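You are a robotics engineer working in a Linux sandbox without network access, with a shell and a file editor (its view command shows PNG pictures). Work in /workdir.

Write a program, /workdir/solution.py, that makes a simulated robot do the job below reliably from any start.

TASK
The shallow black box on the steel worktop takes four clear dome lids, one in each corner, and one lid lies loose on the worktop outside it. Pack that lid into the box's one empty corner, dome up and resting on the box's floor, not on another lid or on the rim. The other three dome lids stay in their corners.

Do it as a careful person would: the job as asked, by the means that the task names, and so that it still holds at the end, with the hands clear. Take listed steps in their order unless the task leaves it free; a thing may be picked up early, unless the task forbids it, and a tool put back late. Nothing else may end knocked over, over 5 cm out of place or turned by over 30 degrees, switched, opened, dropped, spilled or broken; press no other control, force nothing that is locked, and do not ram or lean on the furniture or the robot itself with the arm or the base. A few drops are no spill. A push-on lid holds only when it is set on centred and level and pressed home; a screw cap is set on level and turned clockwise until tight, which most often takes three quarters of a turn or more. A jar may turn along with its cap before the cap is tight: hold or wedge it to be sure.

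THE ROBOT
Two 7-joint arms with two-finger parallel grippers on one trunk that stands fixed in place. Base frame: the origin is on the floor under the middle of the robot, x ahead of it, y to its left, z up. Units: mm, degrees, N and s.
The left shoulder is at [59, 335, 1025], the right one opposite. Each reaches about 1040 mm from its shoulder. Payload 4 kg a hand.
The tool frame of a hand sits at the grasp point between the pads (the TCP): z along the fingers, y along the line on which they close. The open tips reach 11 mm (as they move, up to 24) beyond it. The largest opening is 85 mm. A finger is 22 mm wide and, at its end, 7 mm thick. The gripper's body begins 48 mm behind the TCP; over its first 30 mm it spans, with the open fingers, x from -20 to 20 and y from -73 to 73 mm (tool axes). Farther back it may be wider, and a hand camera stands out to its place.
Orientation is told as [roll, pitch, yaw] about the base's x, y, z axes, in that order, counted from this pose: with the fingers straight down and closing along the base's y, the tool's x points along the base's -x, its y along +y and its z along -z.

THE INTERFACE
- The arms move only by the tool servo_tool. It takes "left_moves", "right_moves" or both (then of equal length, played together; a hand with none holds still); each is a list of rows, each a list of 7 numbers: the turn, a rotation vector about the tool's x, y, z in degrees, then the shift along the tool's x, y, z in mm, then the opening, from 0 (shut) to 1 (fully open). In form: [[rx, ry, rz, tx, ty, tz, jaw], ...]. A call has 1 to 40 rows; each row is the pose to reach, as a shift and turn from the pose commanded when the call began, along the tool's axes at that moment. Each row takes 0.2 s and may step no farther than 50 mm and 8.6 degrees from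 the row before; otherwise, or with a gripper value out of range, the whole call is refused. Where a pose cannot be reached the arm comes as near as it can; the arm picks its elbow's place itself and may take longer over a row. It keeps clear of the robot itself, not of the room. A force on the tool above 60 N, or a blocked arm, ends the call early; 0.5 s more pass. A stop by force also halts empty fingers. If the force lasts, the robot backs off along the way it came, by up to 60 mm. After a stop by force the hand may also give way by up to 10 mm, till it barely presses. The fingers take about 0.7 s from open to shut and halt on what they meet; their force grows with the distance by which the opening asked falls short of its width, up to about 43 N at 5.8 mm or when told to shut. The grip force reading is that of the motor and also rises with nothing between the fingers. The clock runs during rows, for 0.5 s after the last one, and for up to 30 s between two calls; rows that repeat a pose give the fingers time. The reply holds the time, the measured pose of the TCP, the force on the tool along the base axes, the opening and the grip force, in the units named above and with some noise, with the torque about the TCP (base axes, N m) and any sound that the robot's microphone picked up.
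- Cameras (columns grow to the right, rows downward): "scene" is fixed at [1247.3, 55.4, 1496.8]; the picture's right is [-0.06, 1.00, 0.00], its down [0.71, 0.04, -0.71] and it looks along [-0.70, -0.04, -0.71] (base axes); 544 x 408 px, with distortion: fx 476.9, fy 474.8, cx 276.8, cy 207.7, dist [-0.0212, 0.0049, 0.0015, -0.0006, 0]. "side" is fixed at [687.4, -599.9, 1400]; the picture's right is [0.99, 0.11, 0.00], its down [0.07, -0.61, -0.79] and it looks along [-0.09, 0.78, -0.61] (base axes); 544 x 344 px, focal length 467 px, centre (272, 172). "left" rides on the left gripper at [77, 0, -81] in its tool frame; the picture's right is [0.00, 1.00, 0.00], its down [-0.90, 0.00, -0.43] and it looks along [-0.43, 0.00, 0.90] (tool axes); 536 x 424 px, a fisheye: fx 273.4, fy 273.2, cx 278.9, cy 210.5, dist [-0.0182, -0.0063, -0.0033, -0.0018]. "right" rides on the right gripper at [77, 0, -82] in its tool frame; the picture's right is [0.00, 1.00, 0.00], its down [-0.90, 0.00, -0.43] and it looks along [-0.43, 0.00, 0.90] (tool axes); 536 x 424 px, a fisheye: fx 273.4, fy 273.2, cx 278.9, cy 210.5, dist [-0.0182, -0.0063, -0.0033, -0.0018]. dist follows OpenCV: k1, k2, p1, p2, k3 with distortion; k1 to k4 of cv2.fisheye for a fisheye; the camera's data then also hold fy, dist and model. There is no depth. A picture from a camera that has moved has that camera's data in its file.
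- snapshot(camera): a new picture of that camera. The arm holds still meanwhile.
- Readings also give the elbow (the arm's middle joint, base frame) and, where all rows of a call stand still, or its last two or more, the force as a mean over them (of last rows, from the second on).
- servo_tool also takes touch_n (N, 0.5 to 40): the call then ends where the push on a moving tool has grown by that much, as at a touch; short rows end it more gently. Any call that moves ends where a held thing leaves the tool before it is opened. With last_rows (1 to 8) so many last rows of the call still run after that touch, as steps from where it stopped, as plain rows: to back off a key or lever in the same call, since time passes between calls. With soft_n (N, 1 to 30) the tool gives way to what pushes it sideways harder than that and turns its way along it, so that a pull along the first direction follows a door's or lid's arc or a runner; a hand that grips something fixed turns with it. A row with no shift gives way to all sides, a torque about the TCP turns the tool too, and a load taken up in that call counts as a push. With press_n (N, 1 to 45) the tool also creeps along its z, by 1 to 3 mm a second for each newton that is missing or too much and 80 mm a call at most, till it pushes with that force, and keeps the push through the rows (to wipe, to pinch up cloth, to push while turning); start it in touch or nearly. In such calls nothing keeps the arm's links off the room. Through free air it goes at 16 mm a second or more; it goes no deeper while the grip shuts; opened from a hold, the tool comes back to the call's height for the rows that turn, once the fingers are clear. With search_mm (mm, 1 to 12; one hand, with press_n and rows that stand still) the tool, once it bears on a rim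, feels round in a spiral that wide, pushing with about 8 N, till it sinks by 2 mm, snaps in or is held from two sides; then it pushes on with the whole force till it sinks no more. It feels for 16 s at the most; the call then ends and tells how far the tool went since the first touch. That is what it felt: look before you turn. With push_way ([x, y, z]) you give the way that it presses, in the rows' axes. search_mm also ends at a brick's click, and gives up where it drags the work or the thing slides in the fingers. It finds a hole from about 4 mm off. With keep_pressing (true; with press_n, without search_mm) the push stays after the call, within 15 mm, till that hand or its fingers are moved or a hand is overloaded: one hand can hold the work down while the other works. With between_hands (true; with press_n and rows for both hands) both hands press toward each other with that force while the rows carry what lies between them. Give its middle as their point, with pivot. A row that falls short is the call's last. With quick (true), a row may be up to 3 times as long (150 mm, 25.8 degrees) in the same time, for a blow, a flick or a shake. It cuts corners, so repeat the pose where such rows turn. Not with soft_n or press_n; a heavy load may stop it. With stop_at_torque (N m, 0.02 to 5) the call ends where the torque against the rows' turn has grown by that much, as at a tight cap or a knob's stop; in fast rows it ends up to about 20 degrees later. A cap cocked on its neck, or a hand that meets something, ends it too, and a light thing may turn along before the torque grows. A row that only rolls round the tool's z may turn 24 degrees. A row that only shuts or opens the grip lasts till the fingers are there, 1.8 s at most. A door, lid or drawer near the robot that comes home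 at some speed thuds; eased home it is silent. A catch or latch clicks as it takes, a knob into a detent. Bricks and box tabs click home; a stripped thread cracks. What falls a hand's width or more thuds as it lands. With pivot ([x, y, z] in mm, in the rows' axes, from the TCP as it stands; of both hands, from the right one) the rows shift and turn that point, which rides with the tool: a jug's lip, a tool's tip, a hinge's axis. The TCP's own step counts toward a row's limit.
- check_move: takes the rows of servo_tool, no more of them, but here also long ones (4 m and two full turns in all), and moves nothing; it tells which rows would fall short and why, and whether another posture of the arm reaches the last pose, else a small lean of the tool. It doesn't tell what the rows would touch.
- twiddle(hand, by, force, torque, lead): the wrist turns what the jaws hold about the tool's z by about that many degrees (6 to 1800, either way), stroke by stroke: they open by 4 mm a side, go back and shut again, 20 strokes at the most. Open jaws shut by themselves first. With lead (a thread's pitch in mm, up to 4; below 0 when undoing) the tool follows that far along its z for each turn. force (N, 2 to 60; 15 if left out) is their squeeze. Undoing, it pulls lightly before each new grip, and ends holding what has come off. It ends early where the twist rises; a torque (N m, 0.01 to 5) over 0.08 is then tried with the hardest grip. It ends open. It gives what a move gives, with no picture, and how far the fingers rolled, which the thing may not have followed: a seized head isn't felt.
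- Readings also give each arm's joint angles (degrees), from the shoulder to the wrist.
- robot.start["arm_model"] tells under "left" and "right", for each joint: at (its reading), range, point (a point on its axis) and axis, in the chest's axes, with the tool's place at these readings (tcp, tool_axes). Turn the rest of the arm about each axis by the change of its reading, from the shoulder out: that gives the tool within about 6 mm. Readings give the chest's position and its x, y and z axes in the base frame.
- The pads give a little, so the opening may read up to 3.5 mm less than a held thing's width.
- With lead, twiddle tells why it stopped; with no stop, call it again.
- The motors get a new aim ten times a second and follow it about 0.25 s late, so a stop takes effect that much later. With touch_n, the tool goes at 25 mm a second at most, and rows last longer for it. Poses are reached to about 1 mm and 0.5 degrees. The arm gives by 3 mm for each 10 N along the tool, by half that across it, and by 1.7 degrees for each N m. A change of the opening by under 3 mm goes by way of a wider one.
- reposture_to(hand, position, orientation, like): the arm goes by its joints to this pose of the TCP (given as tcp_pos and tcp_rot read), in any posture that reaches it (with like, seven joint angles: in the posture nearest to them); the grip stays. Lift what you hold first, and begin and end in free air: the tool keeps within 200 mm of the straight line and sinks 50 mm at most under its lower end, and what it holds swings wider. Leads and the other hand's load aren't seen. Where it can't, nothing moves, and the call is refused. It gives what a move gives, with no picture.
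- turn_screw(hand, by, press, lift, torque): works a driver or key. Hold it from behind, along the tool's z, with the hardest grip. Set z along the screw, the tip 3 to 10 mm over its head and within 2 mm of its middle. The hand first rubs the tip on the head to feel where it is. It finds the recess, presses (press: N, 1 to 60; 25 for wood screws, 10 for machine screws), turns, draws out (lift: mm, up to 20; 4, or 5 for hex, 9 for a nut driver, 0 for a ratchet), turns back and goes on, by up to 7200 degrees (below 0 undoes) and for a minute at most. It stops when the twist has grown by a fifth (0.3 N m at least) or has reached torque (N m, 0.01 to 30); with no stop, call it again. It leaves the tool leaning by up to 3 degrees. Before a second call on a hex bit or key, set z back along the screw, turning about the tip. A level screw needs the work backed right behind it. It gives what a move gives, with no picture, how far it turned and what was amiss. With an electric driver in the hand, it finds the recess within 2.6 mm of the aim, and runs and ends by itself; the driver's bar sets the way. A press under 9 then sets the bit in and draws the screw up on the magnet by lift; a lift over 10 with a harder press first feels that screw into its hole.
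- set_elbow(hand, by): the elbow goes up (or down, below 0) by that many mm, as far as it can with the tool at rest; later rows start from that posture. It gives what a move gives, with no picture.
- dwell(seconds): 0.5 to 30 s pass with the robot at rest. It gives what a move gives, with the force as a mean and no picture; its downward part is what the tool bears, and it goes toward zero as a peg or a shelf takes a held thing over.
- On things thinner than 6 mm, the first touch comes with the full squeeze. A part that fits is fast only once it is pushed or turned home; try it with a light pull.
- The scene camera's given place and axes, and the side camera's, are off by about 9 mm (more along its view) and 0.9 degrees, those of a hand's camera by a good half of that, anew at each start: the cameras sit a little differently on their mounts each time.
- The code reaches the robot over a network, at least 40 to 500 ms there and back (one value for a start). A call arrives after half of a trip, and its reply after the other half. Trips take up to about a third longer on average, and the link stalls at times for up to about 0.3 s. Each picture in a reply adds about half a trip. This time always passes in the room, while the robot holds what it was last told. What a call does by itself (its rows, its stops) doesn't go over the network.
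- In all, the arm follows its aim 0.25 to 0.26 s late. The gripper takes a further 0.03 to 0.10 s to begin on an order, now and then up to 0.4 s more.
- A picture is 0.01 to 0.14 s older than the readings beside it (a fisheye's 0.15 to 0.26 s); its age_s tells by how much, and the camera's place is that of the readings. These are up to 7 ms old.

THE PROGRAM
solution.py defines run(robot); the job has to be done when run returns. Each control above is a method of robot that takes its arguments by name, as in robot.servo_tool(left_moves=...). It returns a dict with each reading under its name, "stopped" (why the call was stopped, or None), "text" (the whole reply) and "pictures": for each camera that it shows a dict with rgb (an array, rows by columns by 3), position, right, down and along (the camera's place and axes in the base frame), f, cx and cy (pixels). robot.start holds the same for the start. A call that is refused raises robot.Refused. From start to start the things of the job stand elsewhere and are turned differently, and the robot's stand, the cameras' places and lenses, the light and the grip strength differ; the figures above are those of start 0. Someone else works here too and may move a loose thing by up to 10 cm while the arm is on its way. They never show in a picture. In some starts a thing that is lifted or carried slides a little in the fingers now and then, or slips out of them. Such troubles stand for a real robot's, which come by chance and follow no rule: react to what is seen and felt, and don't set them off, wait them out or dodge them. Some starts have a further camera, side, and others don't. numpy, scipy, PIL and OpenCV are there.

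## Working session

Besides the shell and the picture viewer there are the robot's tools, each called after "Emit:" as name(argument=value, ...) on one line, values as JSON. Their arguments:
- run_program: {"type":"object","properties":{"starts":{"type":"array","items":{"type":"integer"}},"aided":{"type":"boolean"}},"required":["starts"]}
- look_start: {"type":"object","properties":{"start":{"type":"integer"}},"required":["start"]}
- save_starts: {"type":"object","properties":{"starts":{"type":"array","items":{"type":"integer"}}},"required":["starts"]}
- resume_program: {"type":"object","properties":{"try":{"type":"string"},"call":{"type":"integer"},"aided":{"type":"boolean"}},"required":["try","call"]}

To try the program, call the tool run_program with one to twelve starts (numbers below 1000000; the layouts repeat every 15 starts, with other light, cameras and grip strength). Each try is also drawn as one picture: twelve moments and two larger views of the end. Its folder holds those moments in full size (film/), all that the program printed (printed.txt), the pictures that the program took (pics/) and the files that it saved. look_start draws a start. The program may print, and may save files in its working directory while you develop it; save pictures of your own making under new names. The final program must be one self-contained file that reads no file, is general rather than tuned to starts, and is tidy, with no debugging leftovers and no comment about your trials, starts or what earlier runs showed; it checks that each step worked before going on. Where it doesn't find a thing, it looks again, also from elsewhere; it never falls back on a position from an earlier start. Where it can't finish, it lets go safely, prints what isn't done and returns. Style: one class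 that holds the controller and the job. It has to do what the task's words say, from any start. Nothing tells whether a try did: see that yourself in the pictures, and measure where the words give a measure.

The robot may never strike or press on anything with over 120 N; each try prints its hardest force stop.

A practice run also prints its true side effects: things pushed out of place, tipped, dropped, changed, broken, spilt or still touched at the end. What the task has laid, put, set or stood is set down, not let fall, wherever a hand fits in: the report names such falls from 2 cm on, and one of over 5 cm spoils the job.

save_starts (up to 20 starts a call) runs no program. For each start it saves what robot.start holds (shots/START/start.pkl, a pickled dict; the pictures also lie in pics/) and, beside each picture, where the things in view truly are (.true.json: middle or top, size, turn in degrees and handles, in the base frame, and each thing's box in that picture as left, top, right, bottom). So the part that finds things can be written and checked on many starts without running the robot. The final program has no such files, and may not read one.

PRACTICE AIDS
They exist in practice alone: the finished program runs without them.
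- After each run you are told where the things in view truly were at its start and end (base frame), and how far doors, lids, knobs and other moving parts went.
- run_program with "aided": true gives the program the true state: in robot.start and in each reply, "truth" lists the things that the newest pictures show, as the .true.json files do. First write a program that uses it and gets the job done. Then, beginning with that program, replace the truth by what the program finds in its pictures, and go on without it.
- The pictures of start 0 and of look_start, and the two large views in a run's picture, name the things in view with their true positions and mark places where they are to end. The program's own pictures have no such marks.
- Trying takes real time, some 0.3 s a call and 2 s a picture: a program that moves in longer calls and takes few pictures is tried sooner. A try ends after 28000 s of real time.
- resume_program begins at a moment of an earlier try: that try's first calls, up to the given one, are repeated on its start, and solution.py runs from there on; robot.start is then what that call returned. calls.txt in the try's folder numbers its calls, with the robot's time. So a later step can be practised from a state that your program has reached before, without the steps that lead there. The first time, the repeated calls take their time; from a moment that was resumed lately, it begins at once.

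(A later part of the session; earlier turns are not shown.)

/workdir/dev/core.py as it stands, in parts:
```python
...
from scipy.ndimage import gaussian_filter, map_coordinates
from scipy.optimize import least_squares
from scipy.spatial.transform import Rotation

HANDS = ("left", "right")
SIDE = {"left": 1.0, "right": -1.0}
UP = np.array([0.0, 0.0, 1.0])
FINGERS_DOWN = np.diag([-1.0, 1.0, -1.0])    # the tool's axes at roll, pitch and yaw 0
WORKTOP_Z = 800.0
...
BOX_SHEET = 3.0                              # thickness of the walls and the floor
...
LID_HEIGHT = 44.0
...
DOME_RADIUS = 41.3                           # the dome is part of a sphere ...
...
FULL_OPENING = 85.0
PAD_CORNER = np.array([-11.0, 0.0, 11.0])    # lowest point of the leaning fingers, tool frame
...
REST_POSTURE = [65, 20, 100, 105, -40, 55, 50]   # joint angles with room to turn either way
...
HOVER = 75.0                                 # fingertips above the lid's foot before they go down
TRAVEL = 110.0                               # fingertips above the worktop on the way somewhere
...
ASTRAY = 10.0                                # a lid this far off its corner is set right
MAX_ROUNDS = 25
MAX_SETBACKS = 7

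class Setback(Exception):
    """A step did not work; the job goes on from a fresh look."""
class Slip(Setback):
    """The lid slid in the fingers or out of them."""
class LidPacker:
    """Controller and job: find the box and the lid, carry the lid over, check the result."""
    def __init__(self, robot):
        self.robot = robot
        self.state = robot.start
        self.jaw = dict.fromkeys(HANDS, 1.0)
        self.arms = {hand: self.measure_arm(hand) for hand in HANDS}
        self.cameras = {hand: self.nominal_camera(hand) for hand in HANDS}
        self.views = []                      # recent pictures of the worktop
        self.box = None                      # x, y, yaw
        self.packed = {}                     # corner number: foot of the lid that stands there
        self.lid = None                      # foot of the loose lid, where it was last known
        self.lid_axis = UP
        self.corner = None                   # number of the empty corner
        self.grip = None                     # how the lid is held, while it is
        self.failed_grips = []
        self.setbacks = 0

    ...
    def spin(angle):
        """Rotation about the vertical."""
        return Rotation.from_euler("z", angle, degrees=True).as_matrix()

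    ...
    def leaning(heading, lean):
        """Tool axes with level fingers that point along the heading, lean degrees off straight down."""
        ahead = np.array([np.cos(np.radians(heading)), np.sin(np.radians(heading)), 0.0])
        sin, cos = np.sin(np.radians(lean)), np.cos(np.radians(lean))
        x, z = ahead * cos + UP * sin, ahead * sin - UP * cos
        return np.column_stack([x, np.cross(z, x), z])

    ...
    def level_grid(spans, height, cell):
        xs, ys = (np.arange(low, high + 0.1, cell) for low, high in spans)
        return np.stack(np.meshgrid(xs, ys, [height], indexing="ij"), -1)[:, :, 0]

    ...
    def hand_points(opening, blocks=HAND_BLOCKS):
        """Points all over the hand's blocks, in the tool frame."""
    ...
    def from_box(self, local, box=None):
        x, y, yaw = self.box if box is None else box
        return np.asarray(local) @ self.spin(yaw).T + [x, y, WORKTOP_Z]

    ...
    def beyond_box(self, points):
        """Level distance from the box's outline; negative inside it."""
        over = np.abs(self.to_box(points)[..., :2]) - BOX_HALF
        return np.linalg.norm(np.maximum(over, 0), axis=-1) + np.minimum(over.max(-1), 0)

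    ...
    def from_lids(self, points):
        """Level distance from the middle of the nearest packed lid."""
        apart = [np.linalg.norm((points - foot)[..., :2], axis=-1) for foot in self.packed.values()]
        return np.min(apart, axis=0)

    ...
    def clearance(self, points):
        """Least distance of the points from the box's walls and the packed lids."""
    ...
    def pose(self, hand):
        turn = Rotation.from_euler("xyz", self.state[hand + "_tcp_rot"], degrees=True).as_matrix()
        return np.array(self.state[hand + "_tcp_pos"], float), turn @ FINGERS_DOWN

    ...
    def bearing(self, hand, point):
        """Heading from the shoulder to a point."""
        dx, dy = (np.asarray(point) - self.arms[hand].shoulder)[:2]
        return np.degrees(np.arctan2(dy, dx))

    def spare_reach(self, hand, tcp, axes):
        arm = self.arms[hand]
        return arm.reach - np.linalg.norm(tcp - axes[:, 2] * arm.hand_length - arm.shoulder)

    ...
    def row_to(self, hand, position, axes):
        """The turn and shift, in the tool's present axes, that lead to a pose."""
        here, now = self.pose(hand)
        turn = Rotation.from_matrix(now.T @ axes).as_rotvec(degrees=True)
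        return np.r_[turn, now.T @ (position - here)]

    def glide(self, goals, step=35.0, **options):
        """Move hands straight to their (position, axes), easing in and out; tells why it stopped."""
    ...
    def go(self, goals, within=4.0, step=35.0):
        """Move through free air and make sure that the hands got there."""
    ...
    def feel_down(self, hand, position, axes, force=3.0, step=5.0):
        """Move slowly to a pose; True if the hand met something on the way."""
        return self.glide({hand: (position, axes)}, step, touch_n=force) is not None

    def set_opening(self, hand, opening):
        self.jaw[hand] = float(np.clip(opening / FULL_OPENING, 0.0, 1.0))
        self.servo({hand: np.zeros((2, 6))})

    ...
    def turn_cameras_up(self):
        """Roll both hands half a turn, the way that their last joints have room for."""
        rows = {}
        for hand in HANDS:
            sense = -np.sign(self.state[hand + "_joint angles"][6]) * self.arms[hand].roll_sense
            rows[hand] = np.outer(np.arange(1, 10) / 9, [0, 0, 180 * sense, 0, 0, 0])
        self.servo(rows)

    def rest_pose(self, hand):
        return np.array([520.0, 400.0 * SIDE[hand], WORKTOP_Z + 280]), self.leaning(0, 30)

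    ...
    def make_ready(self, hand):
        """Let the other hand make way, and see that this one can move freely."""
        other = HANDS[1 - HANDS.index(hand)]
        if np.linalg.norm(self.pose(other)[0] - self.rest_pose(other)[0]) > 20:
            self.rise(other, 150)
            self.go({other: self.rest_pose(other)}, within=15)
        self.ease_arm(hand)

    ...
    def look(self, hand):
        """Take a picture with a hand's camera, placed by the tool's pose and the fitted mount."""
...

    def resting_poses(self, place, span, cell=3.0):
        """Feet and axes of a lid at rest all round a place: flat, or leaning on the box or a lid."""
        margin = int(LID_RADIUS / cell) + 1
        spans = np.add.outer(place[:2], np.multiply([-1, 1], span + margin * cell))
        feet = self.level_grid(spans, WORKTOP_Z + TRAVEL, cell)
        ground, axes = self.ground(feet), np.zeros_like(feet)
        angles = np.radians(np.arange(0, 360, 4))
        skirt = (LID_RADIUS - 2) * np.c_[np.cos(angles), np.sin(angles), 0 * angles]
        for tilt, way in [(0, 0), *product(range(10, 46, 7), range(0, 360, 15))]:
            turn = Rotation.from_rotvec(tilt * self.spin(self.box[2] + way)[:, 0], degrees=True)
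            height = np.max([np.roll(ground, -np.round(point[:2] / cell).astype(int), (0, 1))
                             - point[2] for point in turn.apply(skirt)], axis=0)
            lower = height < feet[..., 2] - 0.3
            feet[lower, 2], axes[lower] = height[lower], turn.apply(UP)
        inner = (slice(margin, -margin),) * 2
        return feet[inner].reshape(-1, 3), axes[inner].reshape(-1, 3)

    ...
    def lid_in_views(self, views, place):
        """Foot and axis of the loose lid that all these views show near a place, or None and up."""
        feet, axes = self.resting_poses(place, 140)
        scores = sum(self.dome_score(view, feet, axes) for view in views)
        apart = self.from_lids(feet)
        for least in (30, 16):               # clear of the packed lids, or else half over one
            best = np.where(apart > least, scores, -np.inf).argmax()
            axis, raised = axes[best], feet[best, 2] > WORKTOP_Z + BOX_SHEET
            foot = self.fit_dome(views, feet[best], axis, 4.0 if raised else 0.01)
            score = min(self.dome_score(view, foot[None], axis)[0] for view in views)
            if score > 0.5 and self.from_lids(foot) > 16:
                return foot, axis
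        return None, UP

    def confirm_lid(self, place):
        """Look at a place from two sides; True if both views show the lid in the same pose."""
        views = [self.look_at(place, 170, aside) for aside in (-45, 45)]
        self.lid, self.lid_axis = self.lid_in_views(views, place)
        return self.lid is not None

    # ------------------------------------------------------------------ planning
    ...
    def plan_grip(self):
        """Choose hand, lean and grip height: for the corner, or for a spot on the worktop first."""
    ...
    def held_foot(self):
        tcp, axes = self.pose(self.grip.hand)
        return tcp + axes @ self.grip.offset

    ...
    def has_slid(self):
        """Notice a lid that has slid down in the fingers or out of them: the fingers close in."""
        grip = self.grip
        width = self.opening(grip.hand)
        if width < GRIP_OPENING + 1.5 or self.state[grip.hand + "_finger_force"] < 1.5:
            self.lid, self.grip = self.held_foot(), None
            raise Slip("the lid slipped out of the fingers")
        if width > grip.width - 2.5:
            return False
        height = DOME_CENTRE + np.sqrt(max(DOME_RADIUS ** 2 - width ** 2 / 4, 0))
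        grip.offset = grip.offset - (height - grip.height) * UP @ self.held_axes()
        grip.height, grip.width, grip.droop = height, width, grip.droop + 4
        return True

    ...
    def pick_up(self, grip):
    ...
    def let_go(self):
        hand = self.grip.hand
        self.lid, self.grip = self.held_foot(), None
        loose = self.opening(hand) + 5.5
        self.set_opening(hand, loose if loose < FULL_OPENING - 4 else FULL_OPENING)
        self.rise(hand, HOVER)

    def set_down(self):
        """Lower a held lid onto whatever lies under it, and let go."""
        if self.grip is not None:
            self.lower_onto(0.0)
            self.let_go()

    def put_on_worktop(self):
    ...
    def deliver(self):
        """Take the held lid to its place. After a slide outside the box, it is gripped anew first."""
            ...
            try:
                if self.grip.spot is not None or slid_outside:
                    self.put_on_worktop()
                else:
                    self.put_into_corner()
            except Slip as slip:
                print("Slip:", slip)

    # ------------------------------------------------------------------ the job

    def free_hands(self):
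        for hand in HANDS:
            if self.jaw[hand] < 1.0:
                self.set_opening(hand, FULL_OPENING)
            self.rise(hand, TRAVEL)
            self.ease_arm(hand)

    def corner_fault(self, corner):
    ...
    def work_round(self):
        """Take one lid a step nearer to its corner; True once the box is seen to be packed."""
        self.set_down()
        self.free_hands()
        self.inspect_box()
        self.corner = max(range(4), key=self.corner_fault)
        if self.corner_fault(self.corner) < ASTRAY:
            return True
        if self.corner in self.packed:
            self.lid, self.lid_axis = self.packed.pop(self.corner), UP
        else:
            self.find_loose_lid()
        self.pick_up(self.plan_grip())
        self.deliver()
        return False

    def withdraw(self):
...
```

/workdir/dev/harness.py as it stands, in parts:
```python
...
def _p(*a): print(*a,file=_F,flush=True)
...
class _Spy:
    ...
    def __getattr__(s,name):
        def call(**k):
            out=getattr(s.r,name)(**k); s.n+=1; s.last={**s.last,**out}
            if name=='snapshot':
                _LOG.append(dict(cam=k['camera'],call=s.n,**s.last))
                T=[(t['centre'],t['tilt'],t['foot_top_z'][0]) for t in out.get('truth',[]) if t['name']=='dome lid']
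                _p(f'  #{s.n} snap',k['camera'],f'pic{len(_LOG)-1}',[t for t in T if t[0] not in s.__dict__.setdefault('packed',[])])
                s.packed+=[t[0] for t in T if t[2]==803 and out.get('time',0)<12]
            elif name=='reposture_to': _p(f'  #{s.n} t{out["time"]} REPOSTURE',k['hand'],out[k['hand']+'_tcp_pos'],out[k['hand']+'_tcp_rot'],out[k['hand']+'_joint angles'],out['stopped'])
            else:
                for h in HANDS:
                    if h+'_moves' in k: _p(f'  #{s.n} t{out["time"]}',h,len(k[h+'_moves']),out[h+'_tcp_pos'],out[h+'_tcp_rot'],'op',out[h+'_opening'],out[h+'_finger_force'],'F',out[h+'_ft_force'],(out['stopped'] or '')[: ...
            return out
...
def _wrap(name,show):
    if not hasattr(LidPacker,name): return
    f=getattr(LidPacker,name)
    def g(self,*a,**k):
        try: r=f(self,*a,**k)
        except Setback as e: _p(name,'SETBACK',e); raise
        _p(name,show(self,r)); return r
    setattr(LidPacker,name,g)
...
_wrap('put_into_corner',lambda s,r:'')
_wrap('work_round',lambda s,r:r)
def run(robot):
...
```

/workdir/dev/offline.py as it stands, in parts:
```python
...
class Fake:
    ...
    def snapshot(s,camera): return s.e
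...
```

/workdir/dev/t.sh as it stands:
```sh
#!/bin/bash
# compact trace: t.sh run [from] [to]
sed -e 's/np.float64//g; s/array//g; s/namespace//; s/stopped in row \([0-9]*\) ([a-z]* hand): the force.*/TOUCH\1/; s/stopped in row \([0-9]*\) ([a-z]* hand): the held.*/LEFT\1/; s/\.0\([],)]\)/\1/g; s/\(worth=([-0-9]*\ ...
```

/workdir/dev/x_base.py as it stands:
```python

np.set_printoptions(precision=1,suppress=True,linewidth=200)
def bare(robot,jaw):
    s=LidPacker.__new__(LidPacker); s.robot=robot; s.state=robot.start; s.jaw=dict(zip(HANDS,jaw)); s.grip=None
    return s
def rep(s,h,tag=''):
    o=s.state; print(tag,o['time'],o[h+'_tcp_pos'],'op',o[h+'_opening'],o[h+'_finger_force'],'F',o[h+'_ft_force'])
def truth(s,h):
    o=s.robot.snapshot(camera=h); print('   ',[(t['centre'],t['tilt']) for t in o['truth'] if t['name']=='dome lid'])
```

```bash
cd /workdir; cp dev/core.py dev/core_v8.py; python3 - <<'EOF'
p='dev/core.py'; s=open(p).read()
s=s.replace('''from scipy.optimize import least_squares
''','''from scipy.optimize import least_squares
from scipy.signal import fftconvolve
''')
s=s.replace('''MAX_ROUNDS = 25
''','''PINCH_OPENING = 26.0                         # a lid that lies upside down is held by its wall ...
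PINCH_DEPTH = 16.0                           # ... this far below its edge
SHUT_REACH = np.array([0.0, 0.0, 13.0])      # how much farther nearly shut fingers reach
MAX_ROUNDS = 25
''')
s=s.replace('''        self.lid_axis = UP
        self.corner = None ''','''        self.lid_axis = UP
        self.first_place = None              # where the loose lid was first found
        self.corner = None ''')
s=s.replace('''    def resting_poses(self, place, span, cell=3.0):''','''    def upturned_near(self, views, place, span):
        """The likeliest foot of an upside-down lid near a place, and its score, up to about 1.

        Little shows of such a lid but its skirt, as a thin light ring.
        """
        spans = np.add.outer(place[:2], [-span - 48, span + 48])
        grid = self.level_grid(spans, WORKTOP_Z + LID_HEIGHT - 2, 1.0)
        spokes = self.level_grid([(-48, 48)] * 2, 0.0, 1.0) @ [1, 1j, 0]
        off = (np.abs(spokes) - DOME_RADIUS + 0.3) / 1.6
        ring = (off ** 2 - 1) * np.exp(-off ** 2 / 2 - 2j * np.angle(spokes))
        scores = 0.0
        for shade in (self.shade(view, grid) for view in views):
            xx, xy, yy = (gaussian_filter(shade, 1.0, order) for order in ((2, 0), (1, 1), (0, 2)))
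            bend = np.nan_to_num(xx - yy + 2j * xy)
            scores += fftconvolve(bend / (np.abs(bend) + 3e-4), ring, "valid").real.ravel()
        foot = grid[48:-48, 48:-48].reshape(-1, 3)[scores.argmax()]
        foot[2] = WORKTOP_Z + LID_HEIGHT + BOX_SHEET * (self.beyond_box(foot) < 0)
        return foot, 1.7 * scores.max() / len(views) / np.abs(ring).sum()

    def resting_poses(self, place, span, cell=3.0):''')
s=s.replace('''        """Foot and axis of the loose lid that all these views show near a place, or None and up."""''','''        """Foot, axis and score of the loose lid, if all these views show it dome up near a place."""''')
s=s.replace('''                return foot, axis
        return None, UP
''','''                return foot, axis, score
        return None, UP, 0.5
''')
s=s.replace('''        self.lid, self.lid_axis = self.lid_in_views(views, place)
        return self.lid is not None
''','''        self.lid, self.lid_axis, score = self.lid_in_views(views, place)
        if self.first_place is None:
            self.first_place = self.lid
        else:                                # a lid that fell off the box may have turned over
            foot, other_score = self.upturned_near(views, place, 140)
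            if other_score > score and self.beyond_box(foot) < 250:
                self.lid, self.lid_axis = foot, -UP
        return self.lid is not None
''')
s=s.replace('''            self.lid, self.grip = self.held_foot(), None
            raise Slip("the lid slipped out of the fingers")''','''            self.let_go()
            raise Slip("the lid slipped out of the fingers")''')
s=s.replace('''    # ------------------------------------------------------------------ the job
''','''    # ------------------------------------------------------------------ turning the lid back over

    def tipping_pose(self, hand, side):
        """A pose clear of the box in which a lid that is pinched on this side hangs dome upward."""
        centre = self.from_box([0, 0, 0])
        way = (self.first_place - centre) * [1, 1, 0]
        for distance in range(200, 400, 10):
            tcp = centre + distance * way / np.linalg.norm(way) + TRAVEL * UP
            axes = self.leaning(self.bearing(hand, tcp), 88) @ self.spin(-125 * side)
            if self.beyond_box(tcp + self.hand_points(FULL_OPENING) @ axes.T).min() > 70:
                break
        return tcp, axes

    def reaches(self, hand, poses):
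        rows = [[*map(float, self.row_to(hand, *pose)), 1.0] for pose in poses]
        return "fall short" not in self.robot.check_move(**{hand + "_moves": rows})["text"]

    def plan_pinch(self):
        """The hand, its pose for pinching the wall of the upside-down lid, and its tipping pose."""
        points, options = self.hand_points(PINCH_OPENING) + SHUT_REACH, []
        for hand, side, swing in product(HANDS, (1, -1), range(-50, 51, 10)):
            axes = self.leaning(self.bearing(hand, self.lid) + swing, 52)
            tip = self.lid - PINCH_DEPTH * UP + side * DOME_RADIUS * axes[:, 1]
            tcp = tip - axes @ (PAD_CORNER + SHUT_REACH)
            room = self.clearance(tcp + points @ axes.T)
            if room > 0 and self.spare_reach(hand, tcp, axes) > 0:
                worth = min(room, 6) - 0.03 * abs(swing) - 0.003 * abs(tcp[1] - 300 * SIDE[hand])
                options.append((worth, hand, side, tcp, axes))
        for _, hand, side, tcp, axes in sorted(options, key=lambda option: -option[0]):
            tipping = self.tipping_pose(hand, side)
            if self.reaches(hand, [(tcp + HOVER * UP, axes), tipping]):
                return hand, (tcp, axes), tipping
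        raise Setback("no hand can pinch the lid that lies upside down")

    def turn_lid_over(self):
        """Pinch the lid's wall, stand the lid on its edge beside the box and let it tip dome up."""
        hand, (tcp, axes), (spot, tipped) = self.plan_pinch()
        self.make_ready(hand)
        self.go({hand: (tcp + HOVER * UP, axes)}, step=25.0)
        seen, score = self.upturned_near([self.look(hand)], self.lid, 12)
        print('hover', seen, score)
        self.set_opening(hand, PINCH_OPENING)
        if self.feel_down(hand, tcp, axes):
            raise Setback("the fingers met something on their way down")
        self.set_opening(hand, 0)
        self.go({hand: (tcp + HOVER * UP, axes)}, step=10.0)
        self.go({hand: (spot, axes)}, within=15, step=25.0)
        self.go({hand: (spot, tipped)}, within=15)
        lowest = (self.hand_points(PINCH_OPENING) @ tipped.T)[:, 2].min()
        self.feel_down(hand, spot - (TRAVEL + lowest - 10) * UP, tipped, 2.0)
        self.set_opening(hand, PINCH_OPENING)
        self.lid, self.lid_axis = np.append(spot[:2], WORKTOP_Z), UP
        back = self.pose(hand)[0] - 100 * tipped[:, 2]
        self.go({hand: (back, tipped)}, within=15, step=6.0)
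        self.go({hand: (back + 120 * UP, tipped)}, within=15)
        self.go({hand: (back + 150 * UP, self.leaning(self.bearing(hand, back), 50))}, within=15)

    # ------------------------------------------------------------------ the job
''')
s=s.replace('''        self.pick_up(self.plan_grip())
        self.deliver()
        return False
''','''        if self.lid_axis[2] < 0:
            self.turn_lid_over()
        else:
            self.pick_up(self.plan_grip())
            self.deliver()
        return False
''')
open(p,'w').write(s)
h=open('dev/harness.py').read()
h=h.replace("_wrap('work_round'","_wrap('plan_pinch',lambda s,r:(r[0],r[1][0],r[1][1][:,2]*100,r[2][0]))\n_wrap('reaches',lambda s,r:r)\n_wrap('turn_lid_over',lambda s,r:'')\n_wrap('work_round'")
h=h.replace("(out['stopped'] or '')[:110]","(out['stopped'] or '')[:110]").replace("            else:\n                for h in HANDS:","            elif name=='check_move': _p(f'  #{s.n} check',out['text'][:170])\n            else:\n                for h in HANDS:")
open('dev/harness.py','w').write(h)
EOF
cat > dev/x_flip.py <<'EOF'

# ---- staged flip: the first time, the held lid is turned over and let go above the worktop
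_deliver=LidPacker.deliver
def _d(self):
    LidPacker.deliver=_deliver
    g=self.grip; h=g.hand; foot=self.held_foot(); p,a=self.pose(h); self.grip=None
    p=p+[25,0,0]; p[2]=WORKTOP_Z+115
    self.glide({h:(p,a)},15.0)
    sense=-np.sign(self.state[h+"_joint angles"][6])*self.arms[h].roll_sense
    b=self.leaning(self.bearing(h,p),80)
    self.glide({h:(p,b)}); self.glide({h:(p,b@self.spin(150*sense))})
    self.glide({h:(p-20*UP,b@self.spin(150*sense))},touch_n=3)
    self.set_opening(h,85); self.glide({h:(p+100*UP,b@self.spin(150*sense))}); self.glide({h:(p+100*UP,b)})
    self.lid=foot; _p('STAGED')
LidPacker.deliver=_d
EOF
cat > dev/x_peek.py <<'EOF'

# ---- a picture with the truth after each step of the turn-over
_tlo=LidPacker.turn_lid_over; _servo=LidPacker.servo
def _s(self,rows,**o):
    r=_servo(self,rows,**o)
    for h in rows:
        T=self.robot.r.snapshot(camera='scene')['truth']+self.robot.r.snapshot(camera=h)['truth']
        _p('     J',self.state[h+'_joint angles'],{(tuple(t['centre']),t['tilt']) for t in T if t['name']=='dome lid' and self.from_lids(np.array(t['centre']))>4})
    return r
def _t(self):
    LidPacker.servo=_s
    try: _tlo(self)
    finally: LidPacker.servo=_servo
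LidPacker.turn_lid_over=_t
EOF
cat dev/core.py dev/harness.py dev/x_flip.py dev/x_peek.py > solution.py; python3 -c "import solution"; rm -f trace.txt
```

```text
(no output)
```

Emit:
run_program(starts=[199], aided=true)

```text
start 199: the program ran to its end; ended at 572 s after 388 calls; force stops 0; side effects: none; picture: runs/031_start199/film.png
truly, at the start (base frame, mm): dome lid middle [777.0, -207.0, 822.0], turned 65.0 degrees; lid caddy middle [792.0, 77.0, 818.0], turned 6.0 degrees; dome lid middle [732.0, 120.0, 825.0], turned 6.0 degrees
truly, at the end (base frame, mm): dome lid middle [804.0, -115.0, 822.0], turned -83.0 degrees; lid caddy middle [792.0, 77.0, 818.0], turned 6.0 degrees; dome lid middle [732.0, 120.0, 825.0], turned 6.0 degrees
truly, parts that move: kettle switch turns from 0 (shut) to 14 (open) degrees: 0 at the start, 0 to 0 on the way, 0 at the end; kettle lid turns from 0 (shut) to 82 (open) degrees: -0 at the start, -0 to -0 on the way, -0 at the end
hover [ 748.  -184.9  844. ] 0.7263120980936101
Setback: a hand fell 62 mm short
hover [ 788.7 -100.9  844. ] 0.8503186156966003
Setback: a hand fell 58 mm short
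hover [ 817.7 -135.6  844. ] 0.8066633187073656
Setback: a hand fell 63 mm short
hover [796.3 -86.5 844. ] 0.8039868668634272
Setback: a hand fell 63 mm short
hover [ 804.3 -120.8  844. ] 0.8362816838796933
Setback: a hand fell 61 mm short
hover [809.7 -99.6 844. ] 0.7881397746497342
Setback: a hand fell 57 mm short
hover [ 783.7 -114.4  844. ] 0.8925471189659538
Setback: a hand fell 63 mm short
Not done: the box does not hold a lid in each corner.
```

```bash
cd /workdir; dev/t.sh 031_start199 20 66
```

```text
 #20 t48.1 right 2 [781.5, -207, 826.4] [0.3, 30.1, -169.7] op 78.1 37.6 F [0.3, 0.6, 1.6] 
pick_up (hand='right', lean=30, height=11, spot=None, worth=(-0.1), heading=10, offset=([-17.2, -0. , 20.5]), width=78.1, droop=(0))
 #21 t50.6 right 9 [805.8, -206.9, 915] [0.3, 30.1, -169.7] op 78.1 37.6 F [-0.1, -0.6, 0.2] 
 #22 t54.9 right 12 [806.3, -206.7, 915.3] [0, 79.8, -170.6] op 78.1 37.6 F [0.1, -0.8, 0.1] 
 #23 t62.4 right 34 [807.3, -206.6, 914.4] [70.7, -58.5, -64] op 78.1 38.0 F [0.3, 0.3, 0.3] 
 #24 t64.0 right 3 [805.9, -208.4, 895.3] [70.6, -58.5, -63.9] op 78.1 37.6 F [0.1, 0.2, -0.6] 
 #25 t65.4 right 2 [805.9, -208.4, 895.4] [70.6, -58.5, -63.9] op 85.2 0.1 F [-0.8, -0.1, 0.4] 
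 #26 t67.3 right 6 [806.1, -206.4, 1015.3] [70.9, -58.5, -63.7] op 85.2 0.0 F [0.3, 0, 0.2] 
 #27 t74.8 right 34 [807.4, -207.3, 1014.5] [-0.4, 79.8, -171] op 85.2 0.1 F [0.2, 0.5, -0.3] 
STAGED
work_round False
 #28 t79.5 right 15 [520.5, -400.5, 1080.2] [0.2, 30.1, -179.6] op 85.2 0.0 F [0, 0.3, 0] 
 #29 t90.9 REPOSTURE right [520.3, -400.3, 1080.1] [0.1, 29.9, 179.9] [67.1, 16.7, 100.2, 107.6, -39, 53.6, 47.2] None
 #30 t94.6 left 15 [719.2, 101.3, 1019.2] [-0.2, 31.8, 160.6] op 85.2 0.0 F [0.5, 0.9, 0.3] 
 #31 snap left pic9 [([748, -185, 822], 180, 800)]
view_box_from_above (True, ([791.7, 75.9, 6.5]), {0: ([55.8, 50.2, 3. ]), 1: ([-55.4, 50.8, 3. ]), 3: ([ 55.8, -50.6, 3. ])})
 #32 t99.7 left 15 [520, 401.4, 1078.9] [0.4, 30.1, 179.8] op 85.2 0.0 F [-0.1, 0.4, 0] 
 #33 t102.8 right 12 [725.3, -261.1, 970.5] [-0.4, 32, -170.2] op 85.2 0.1 F [1.1, -0.4, -0.5] 
 #34 snap right pic10 [([748, -185, 822], 180, 800)]
 #35 t105.1 right 5 [710.7, -173.8, 969.2] [0.3, 32.2, -169.7] op 85.2 0.0 F [-0.6, -0.1, 0.5] 
 #36 snap right pic11 [([748, -185, 822], 180, 800)]
confirm_lid (([ 749. , -184.9, 844. ]), ([ -0., -0., -100.]))
 #37 check every row is in reach
reaches True
plan_pinch ('right', ([ 745.8, -227.9, 851.4]), ([ 77.1, 16.5, -61.6]), ([ 781.7, -153.9, 910. ]))
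 #38 t110.9 right 6 [745.9, -228.9, 926] [0.1, 51.9, -168] op 85.2 0.0 F [0.5, -0.3, 0.4] 
 J [40, 46.9, 53.8, 105.5, -120.3, 37.5, 103.3] {((748, -185, 822), 180)}
 #39 snap right pic12 [([748, -185, 822], 180, 800)]
 #40 t113.9 right 2 [745.8, -228.5, 926.1] [0.1, 51.9, -168] op 26.0 0.1 F [0.2, 1, -0.1] 
 J [40.1, 46.8, 53.8, 105.5, -120.3, 37.5, 103.2] {((748, -185, 822), 180)}
 #41 t119.5 right 21 [745.6, -227.9, 851.9] [0.1, 51.9, -168] op 26.0 0.0 F [-0.8, 0.1, 0.6] 
 J [39.4, 57, 52.9, 107.3, -134.3, 44, 111.6] {((748, -185, 822), 180)}
 #42 t121.6 right 2 [746.4, -225.7, 856.3] [-1.1, 52.2, -168.9] op 4.5 33.6 F [-0.5, 1.4, 5.2] 
 J [39.1, 56.5, 52.7, 107.2, -134, 44.3, 111.3] {((742, -188, 823), 175)}
 #43 t125.2 right 11 [744.8, -228.9, 922.3] [0.9, 51.7, -167.4] op 3.0 32.4 F [-0.3, -0.7, 0.7] 
 J [40.2, 47.2, 53.6, 105.8, -121, 37.3, 104.1] {((743, -195, 881), 165), ((743, -195, 882), 165)}
 #44 t127.1 right 3 [745.1, -227.4, 926.7] [0.2, 51.9, -167.4] op 3.0 33.6 F [0, 0, -0.7] 
 J [39.8, 46.6, 53.4, 105.5, -120.1, 37.7, 103.7] {((743, -194, 886), 165)}
 #45 t129.6 right 6 [782.5, -154.7, 909.9] [0.3, 52.2, -167.7] op 3.0 32.6 F [0.3, 0.4, 0] 
 J [43.6, 51.7, 49.7, 95.9, -119.9, 28.7, 94.9] {((781, -121, 870), 165)}
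 #46 t135.9 right 29 [781.9, -151.4, 911.8] [84.4, -23.1, -78.8] op 3.0 32.4 F [0.6, -0.2, 0] 
 J [57.3, 126.1, 117.9, 108.5, -175.4, 54.7, 155.9] {((815, -186, 890), 61)}
 #47 t137.9 right 16 [782.2, -150.4, 908.4] [84, -23.9, -78.6] op 3.0 33.1 F [1.2, -0.8, 0] 
 J [57.6, 126.1, 117.5, 108.3, -175.1, 54.5, 156.9] {((815, -186, 887), 60)}
 #48 t139.8 right 2 [782.2, -150.7, 908.4] [84, -23.9, -78.6] op 25.9 0.1 F [0, 0.1, 0.7] 
 J [57.5, 126.1, 117.5, 108.3, -175.1, 54.5, 156.9] {((789, -101, 822), 180)}
 #49 t142.1 right 23 [768.2, -153.1, 910.6] [83.8, -25.5, -78.1] op 25.9 0.0 F [0.3, -0.4, -0.1] 
 J [58.8, 126, 116.4, 111.2, -175.4, 56.8, 159.5] {((789, -101, 822), 180)}
 #50 t144.4 right 20 [754.6, -153.7, 911.9] [83.7, -27, -78] op 25.9 0.2 F [1.1, -0.4, 0.3] 
 J [60.4, 126.3, 115.7, 113.8, -174.9, 58.1, 160.9] {((789, -101, 822), 180)}
 #51 t146.6 right 17 [744.5, -156, 914.1] [83.6, -28.5, -77.9] op 25.9 0.1 F [0.8, -0.2, -0.9] 
 J [61.4, 126, 114.7, 115.9, -174.8, 59.4, 163.1] {((789, -101, 822), 180)}
turn_lid_over SETBACK a hand fell 62 mm short
work_round SETBACK a hand fell 62 mm short
 #52 t148.9 right 2 [744.6, -156, 914.1] [83.6, -28.5, -77.9] op 85.1 0.1 F [0, 0.3, 1] 
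 #53 t150.7 right 4 [744.3, -155.9, 945.4] [83.6, -28.5, -77.9] op 85.1 0.1 F [-0.3, -0.3, 0.5] 
 #54 t157.3 right 30 [521.5, -401.1, 1080.2] [-0.1, 30.2, -179.9] op 85.1 0.2 F [0.1, 0.5, -0.6] 
 #55 t159.7 REPOSTURE right [520.5, -399.8, 1080.5] [0, 30.1, 180] [67.2, 16.9, 100.6, 107.8, -39.8, 53.7, 48.1] None
 #56 t163.4 left 15 [720.2, 102.1, 1019.8] [-0.4, 32.1, 160.6] op 85.2 0.1 F [0.3, 0, -0.4] 
 #57 snap left pic13 [([789, -101, 822], 180, 800)]
view_box_from_above (True, ([791.7, 76.2, 6.5]), {0: ([55.6, 50.2, 3. ]), 1: ([-55.4, 50.8, 3. ]), 3: ([ 55.7, -50.4, 3. ])})
 #58 t168.7 left 15 [521.4, 400.9, 1079.4] [0.4, 30, 179.8] op 85.2 0.0 F [-0.2, 0.3, 0.4] 
 #59 t172.0 right 13 [733.7, -212, 969.1] [-0.3, 31.8, -166.5] op 85.1 0.2 F [0.5, -0.1, -0.3] 
 #60 snap right pic14 [([789, -101, 822], 180, 800)]
 #61 t174.4 right 5 [713.2, -125.1, 970.5] [0.3, 31.9, -165.8] op 85.1 0.0 F [0.1, 0.4, 0.3] 
 #62 snap right pic15 [([789, -101, 822], 180, 800)]
confirm_lid (([789.7, -99.9, 844. ]), ([ -0., -0., -100.]))
 #63 check every row is in reach
reaches True
plan_pinch ('right', ([ 790.7, -143. , 851.4]), ([ 75.1, 23.9, -61.6]), ([ 781.7, -153.6, 910. ]))
 #64 t180.5 right 6 [791.3, -142.6, 925.7] [-0.2, 52.2, -162.4] op 85.1 0.0 F [0.9, -0.4, 0] 
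 J [39.1, 49.4, 45.5, 92.5, -112.7, 30.8, 94.6] {((789, -101, 822), 180)}
 #65 snap right pic16 [([789, -101, 822], 180, 800)]
 #66 t183.6 right 2 [791.4, -142.4, 925.8] [-0.1, 52.2, -162.4] op 26.1 0.0 F [-0.5, -0.3, 1.3] 
 J [39.1, 49.4, 45.6, 92.6, -112.8, 30.9, 94.7] {((789, -101, 822), 180)}
```

View /workdir/runs/031_start199/film.png

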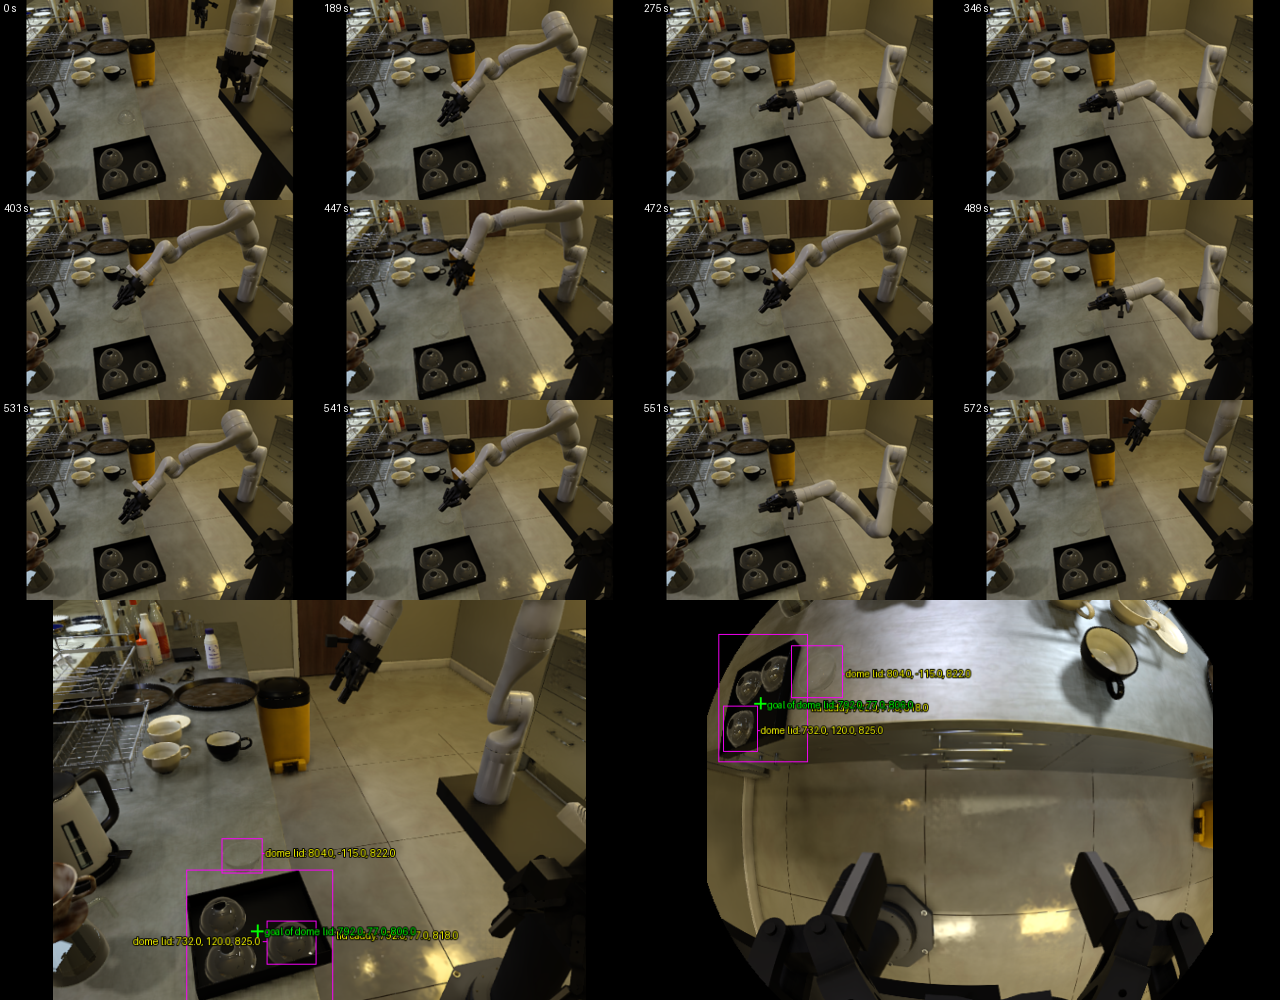

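```bash
cd /workdir; cat > dev/x_2.py <<'EOF'
def run(robot):
    np.set_printoptions(precision=0)
    s=LidPacker(robot); s.turn_cameras_up()
    def home(hand):
        position, axes = s.rest_pose(hand)
        s.glide({hand:(s.pose(hand)[0]+80*UP,s.pose(hand)[1])})
        turn = Rotation.from_matrix(axes @ FINGERS_DOWN).as_euler("xyz", degrees=True)
        s.state = robot.reposture_to(hand=hand, position=position.tolist(), orientation=turn.tolist(), like=REST_POSTURE)
    for hand in HANDS: home(hand)
    hand='right'; print('sense',[s.arms[h].roll_sense for h in HANDS])
    for (x,y),side,swing in product(((770,-150),(880,60)),(1,-1),(-35,0,35)):
        p=np.array([x,y,910.]); b=s.bearing(hand,p)
        a1=s.leaning(b+swing,60); a2=s.leaning(b+swing,72)@s.spin(-150*side)
        out=[]
        for q,a in((p,a1),(p,a2),(p-40*UP,a2),(p-40*UP-70*a2[:,2],a2)):
            s.glide({hand:(q,a)}); r=s.row_to(hand,q,a)
            out.append(f"{np.array(s.state[hand+'_joint angles'])}" if len(out) in(0,3) else '')
            out[-1]+=f" {np.linalg.norm(r[3:]):.0f}mm{np.linalg.norm(r[:3]):.0f}d"
        print(x,y,side,swing,*out,np.array(s.state[hand+'_elbow']))
        s.glide({hand:(p+60*UP,a1)}); home(hand)
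EOF
cat dev/core.py dev/x_base.py dev/x_2.py > solution.py
```

```text
(no output)
```

Emit:
run_program(starts=[198], aided=true)

```text
start 198: the program ran to its end; ended at 396 s after 89 calls; force stops 1, the hardest at 60 N; side effects: none; picture: runs/032_start198/film.png
truly, at the start (base frame, mm): dome lid middle [766.0, -25.0, 822.0], turned -31.0 degrees; lid caddy middle [808.0, 373.0, 818.0], turned 120.0 degrees; dome lid middle [737.0, 395.0, 825.0], turned 120.0 degrees; dome lid middle [793.0, 300.0, 825.0], turned 120.0 degrees; dome lid middle [824.0, 446.0, 825.0], turned 120.0 degrees; coffee cup middle [811.0, -537.0, 834.0], turned -178.0 degrees
truly, at the end (base frame, mm): dome lid middle [712.0, -32.0, 822.0], turned -39.0 degrees; lid caddy middle [808.0, 373.0, 818.0], turned 120.0 degrees; dome lid middle [737.0, 395.0, 825.0], turned 120.0 degrees; dome lid middle [793.0, 300.0, 825.0], turned 120.0 degrees; dome lid middle [824.0, 446.0, 825.0], turned 120.0 degrees; coffee cup middle [811.0, -537.0, 834.0], turned -178.0 degrees
truly, parts that move: kettle switch turns from 0 (shut) to 14 (open) degrees: 0 at the start, 0 to 0 on the way, 0 at the end; top bar cabinet drawer slides from 0 (shut) to 475 (open) mm: 0 at the start, 0 to 0 on the way, 0 at the end; kettle lid turns from 0 (shut) to 82 (open) degrees: -0 at the start, -0 to -0 on the way, -0 at the end; second bar cabinet drawer slides from 0 (shut) to 475 (open) mm: 0 at the start, 0 to 0 on the way, 0 at the end; right bar fridge door turns from 0 (shut) to 105 (open) degrees: 0 at the start, 0 to 0 on the way, 0 at the end
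sense [np.float64(1.0), np.float64(-1.0)]
770 -150 1 -35 [ 68.  75.  79.  90. -74.  19.  -2.] 1mm0d  1mm0d  1mm0d [ 79.  80.  74. 100.  -8.   1.  75.] 2mm0d [ 152.   74. 1088.]
770 -150 1 0 [  48.   57.   57.  104. -141.   42.  110.] 1mm0d  3mm4d  41mm3d [  44.  126.  138.  110. -168.   80.  176.] 67mm4d [ 313. -104.  773.]
770 -150 1 35 [  19.   55.   39.   87. -109.   67.  122.] 3mm0d  3mm0d  2mm0d [-50.  91. -82.  97.  77.  10. 166.] 4mm0d [ 324. -658. 1023.]
770 -150 -1 -35 [ 68.  75.  80.  89. -72.  21.  -3.] 2mm0d  3mm0d  1mm0d [  79.   80.   73.  101. -162.   -0.  -72.] 3mm0d [ 151.   76. 1094.]
770 -150 -1 0 [  48.   57.   57.  103. -140.   42.  110.] 3mm1d  4mm0d  2mm0d [  32.   52.   25.  122. -175.   64.    8.] 4mm0d [ 348. -157. 1281.]
770 -150 -1 35 [  20.   55.   40.   88. -110.   68.  122.] 1mm0d  1mm0d  1mm0d [  -1.   55.   16.   99. -113.   71.   -2.] 2mm0d [ 407. -342. 1262.]
880 60 1 -35 [ 54.  87.  94.  35. -56.  44. -42.] 3mm0d  1mm0d  2mm0d [ 69.  89.  83.  59. -30.  23.  90.] 2mm0d [ 219.   59. 1028.]
880 60 1 0 [  43.   68.   46.   60. -108.   23.   73.] 6mm0d  3mm0d  3mm0d [  48.  123.  142.   86. -170.   63.  175.] 2mm0d [304. -78. 795.]
880 60 1 35 [ 21.  75.  37.  32. -98.  58.  84.] 4mm0d  2mm15d  39mm15d [  -1.  105. -130.   45.   92.   42.  175.] 64mm14d [ 465. -354.  919.]
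880 60 -1 -35 [ 53.  87.  95.  34. -56.  45. -42.] 3mm0d  1mm14d  39mm14d [  58.  101.  120.   49.  -83.   40. -175.] 64mm13d [285.  13. 937.]
880 60 -1 0 [  44.   68.   47.   60. -110.   24.   75.] 3mm0d  4mm0d  19mm2d [  32.   61.   13.   79. -173.   31.   13.] 24mm1d [ 375. -137. 1224.]
880 60 -1 35 [ 22.  75.  37.  33. -98.  57.  84.] 2mm0d  3mm0d  2mm0d [  15.   70.   21.   58. -111.   61.  -30.] 1mm0d [ 441. -230. 1168.]
```

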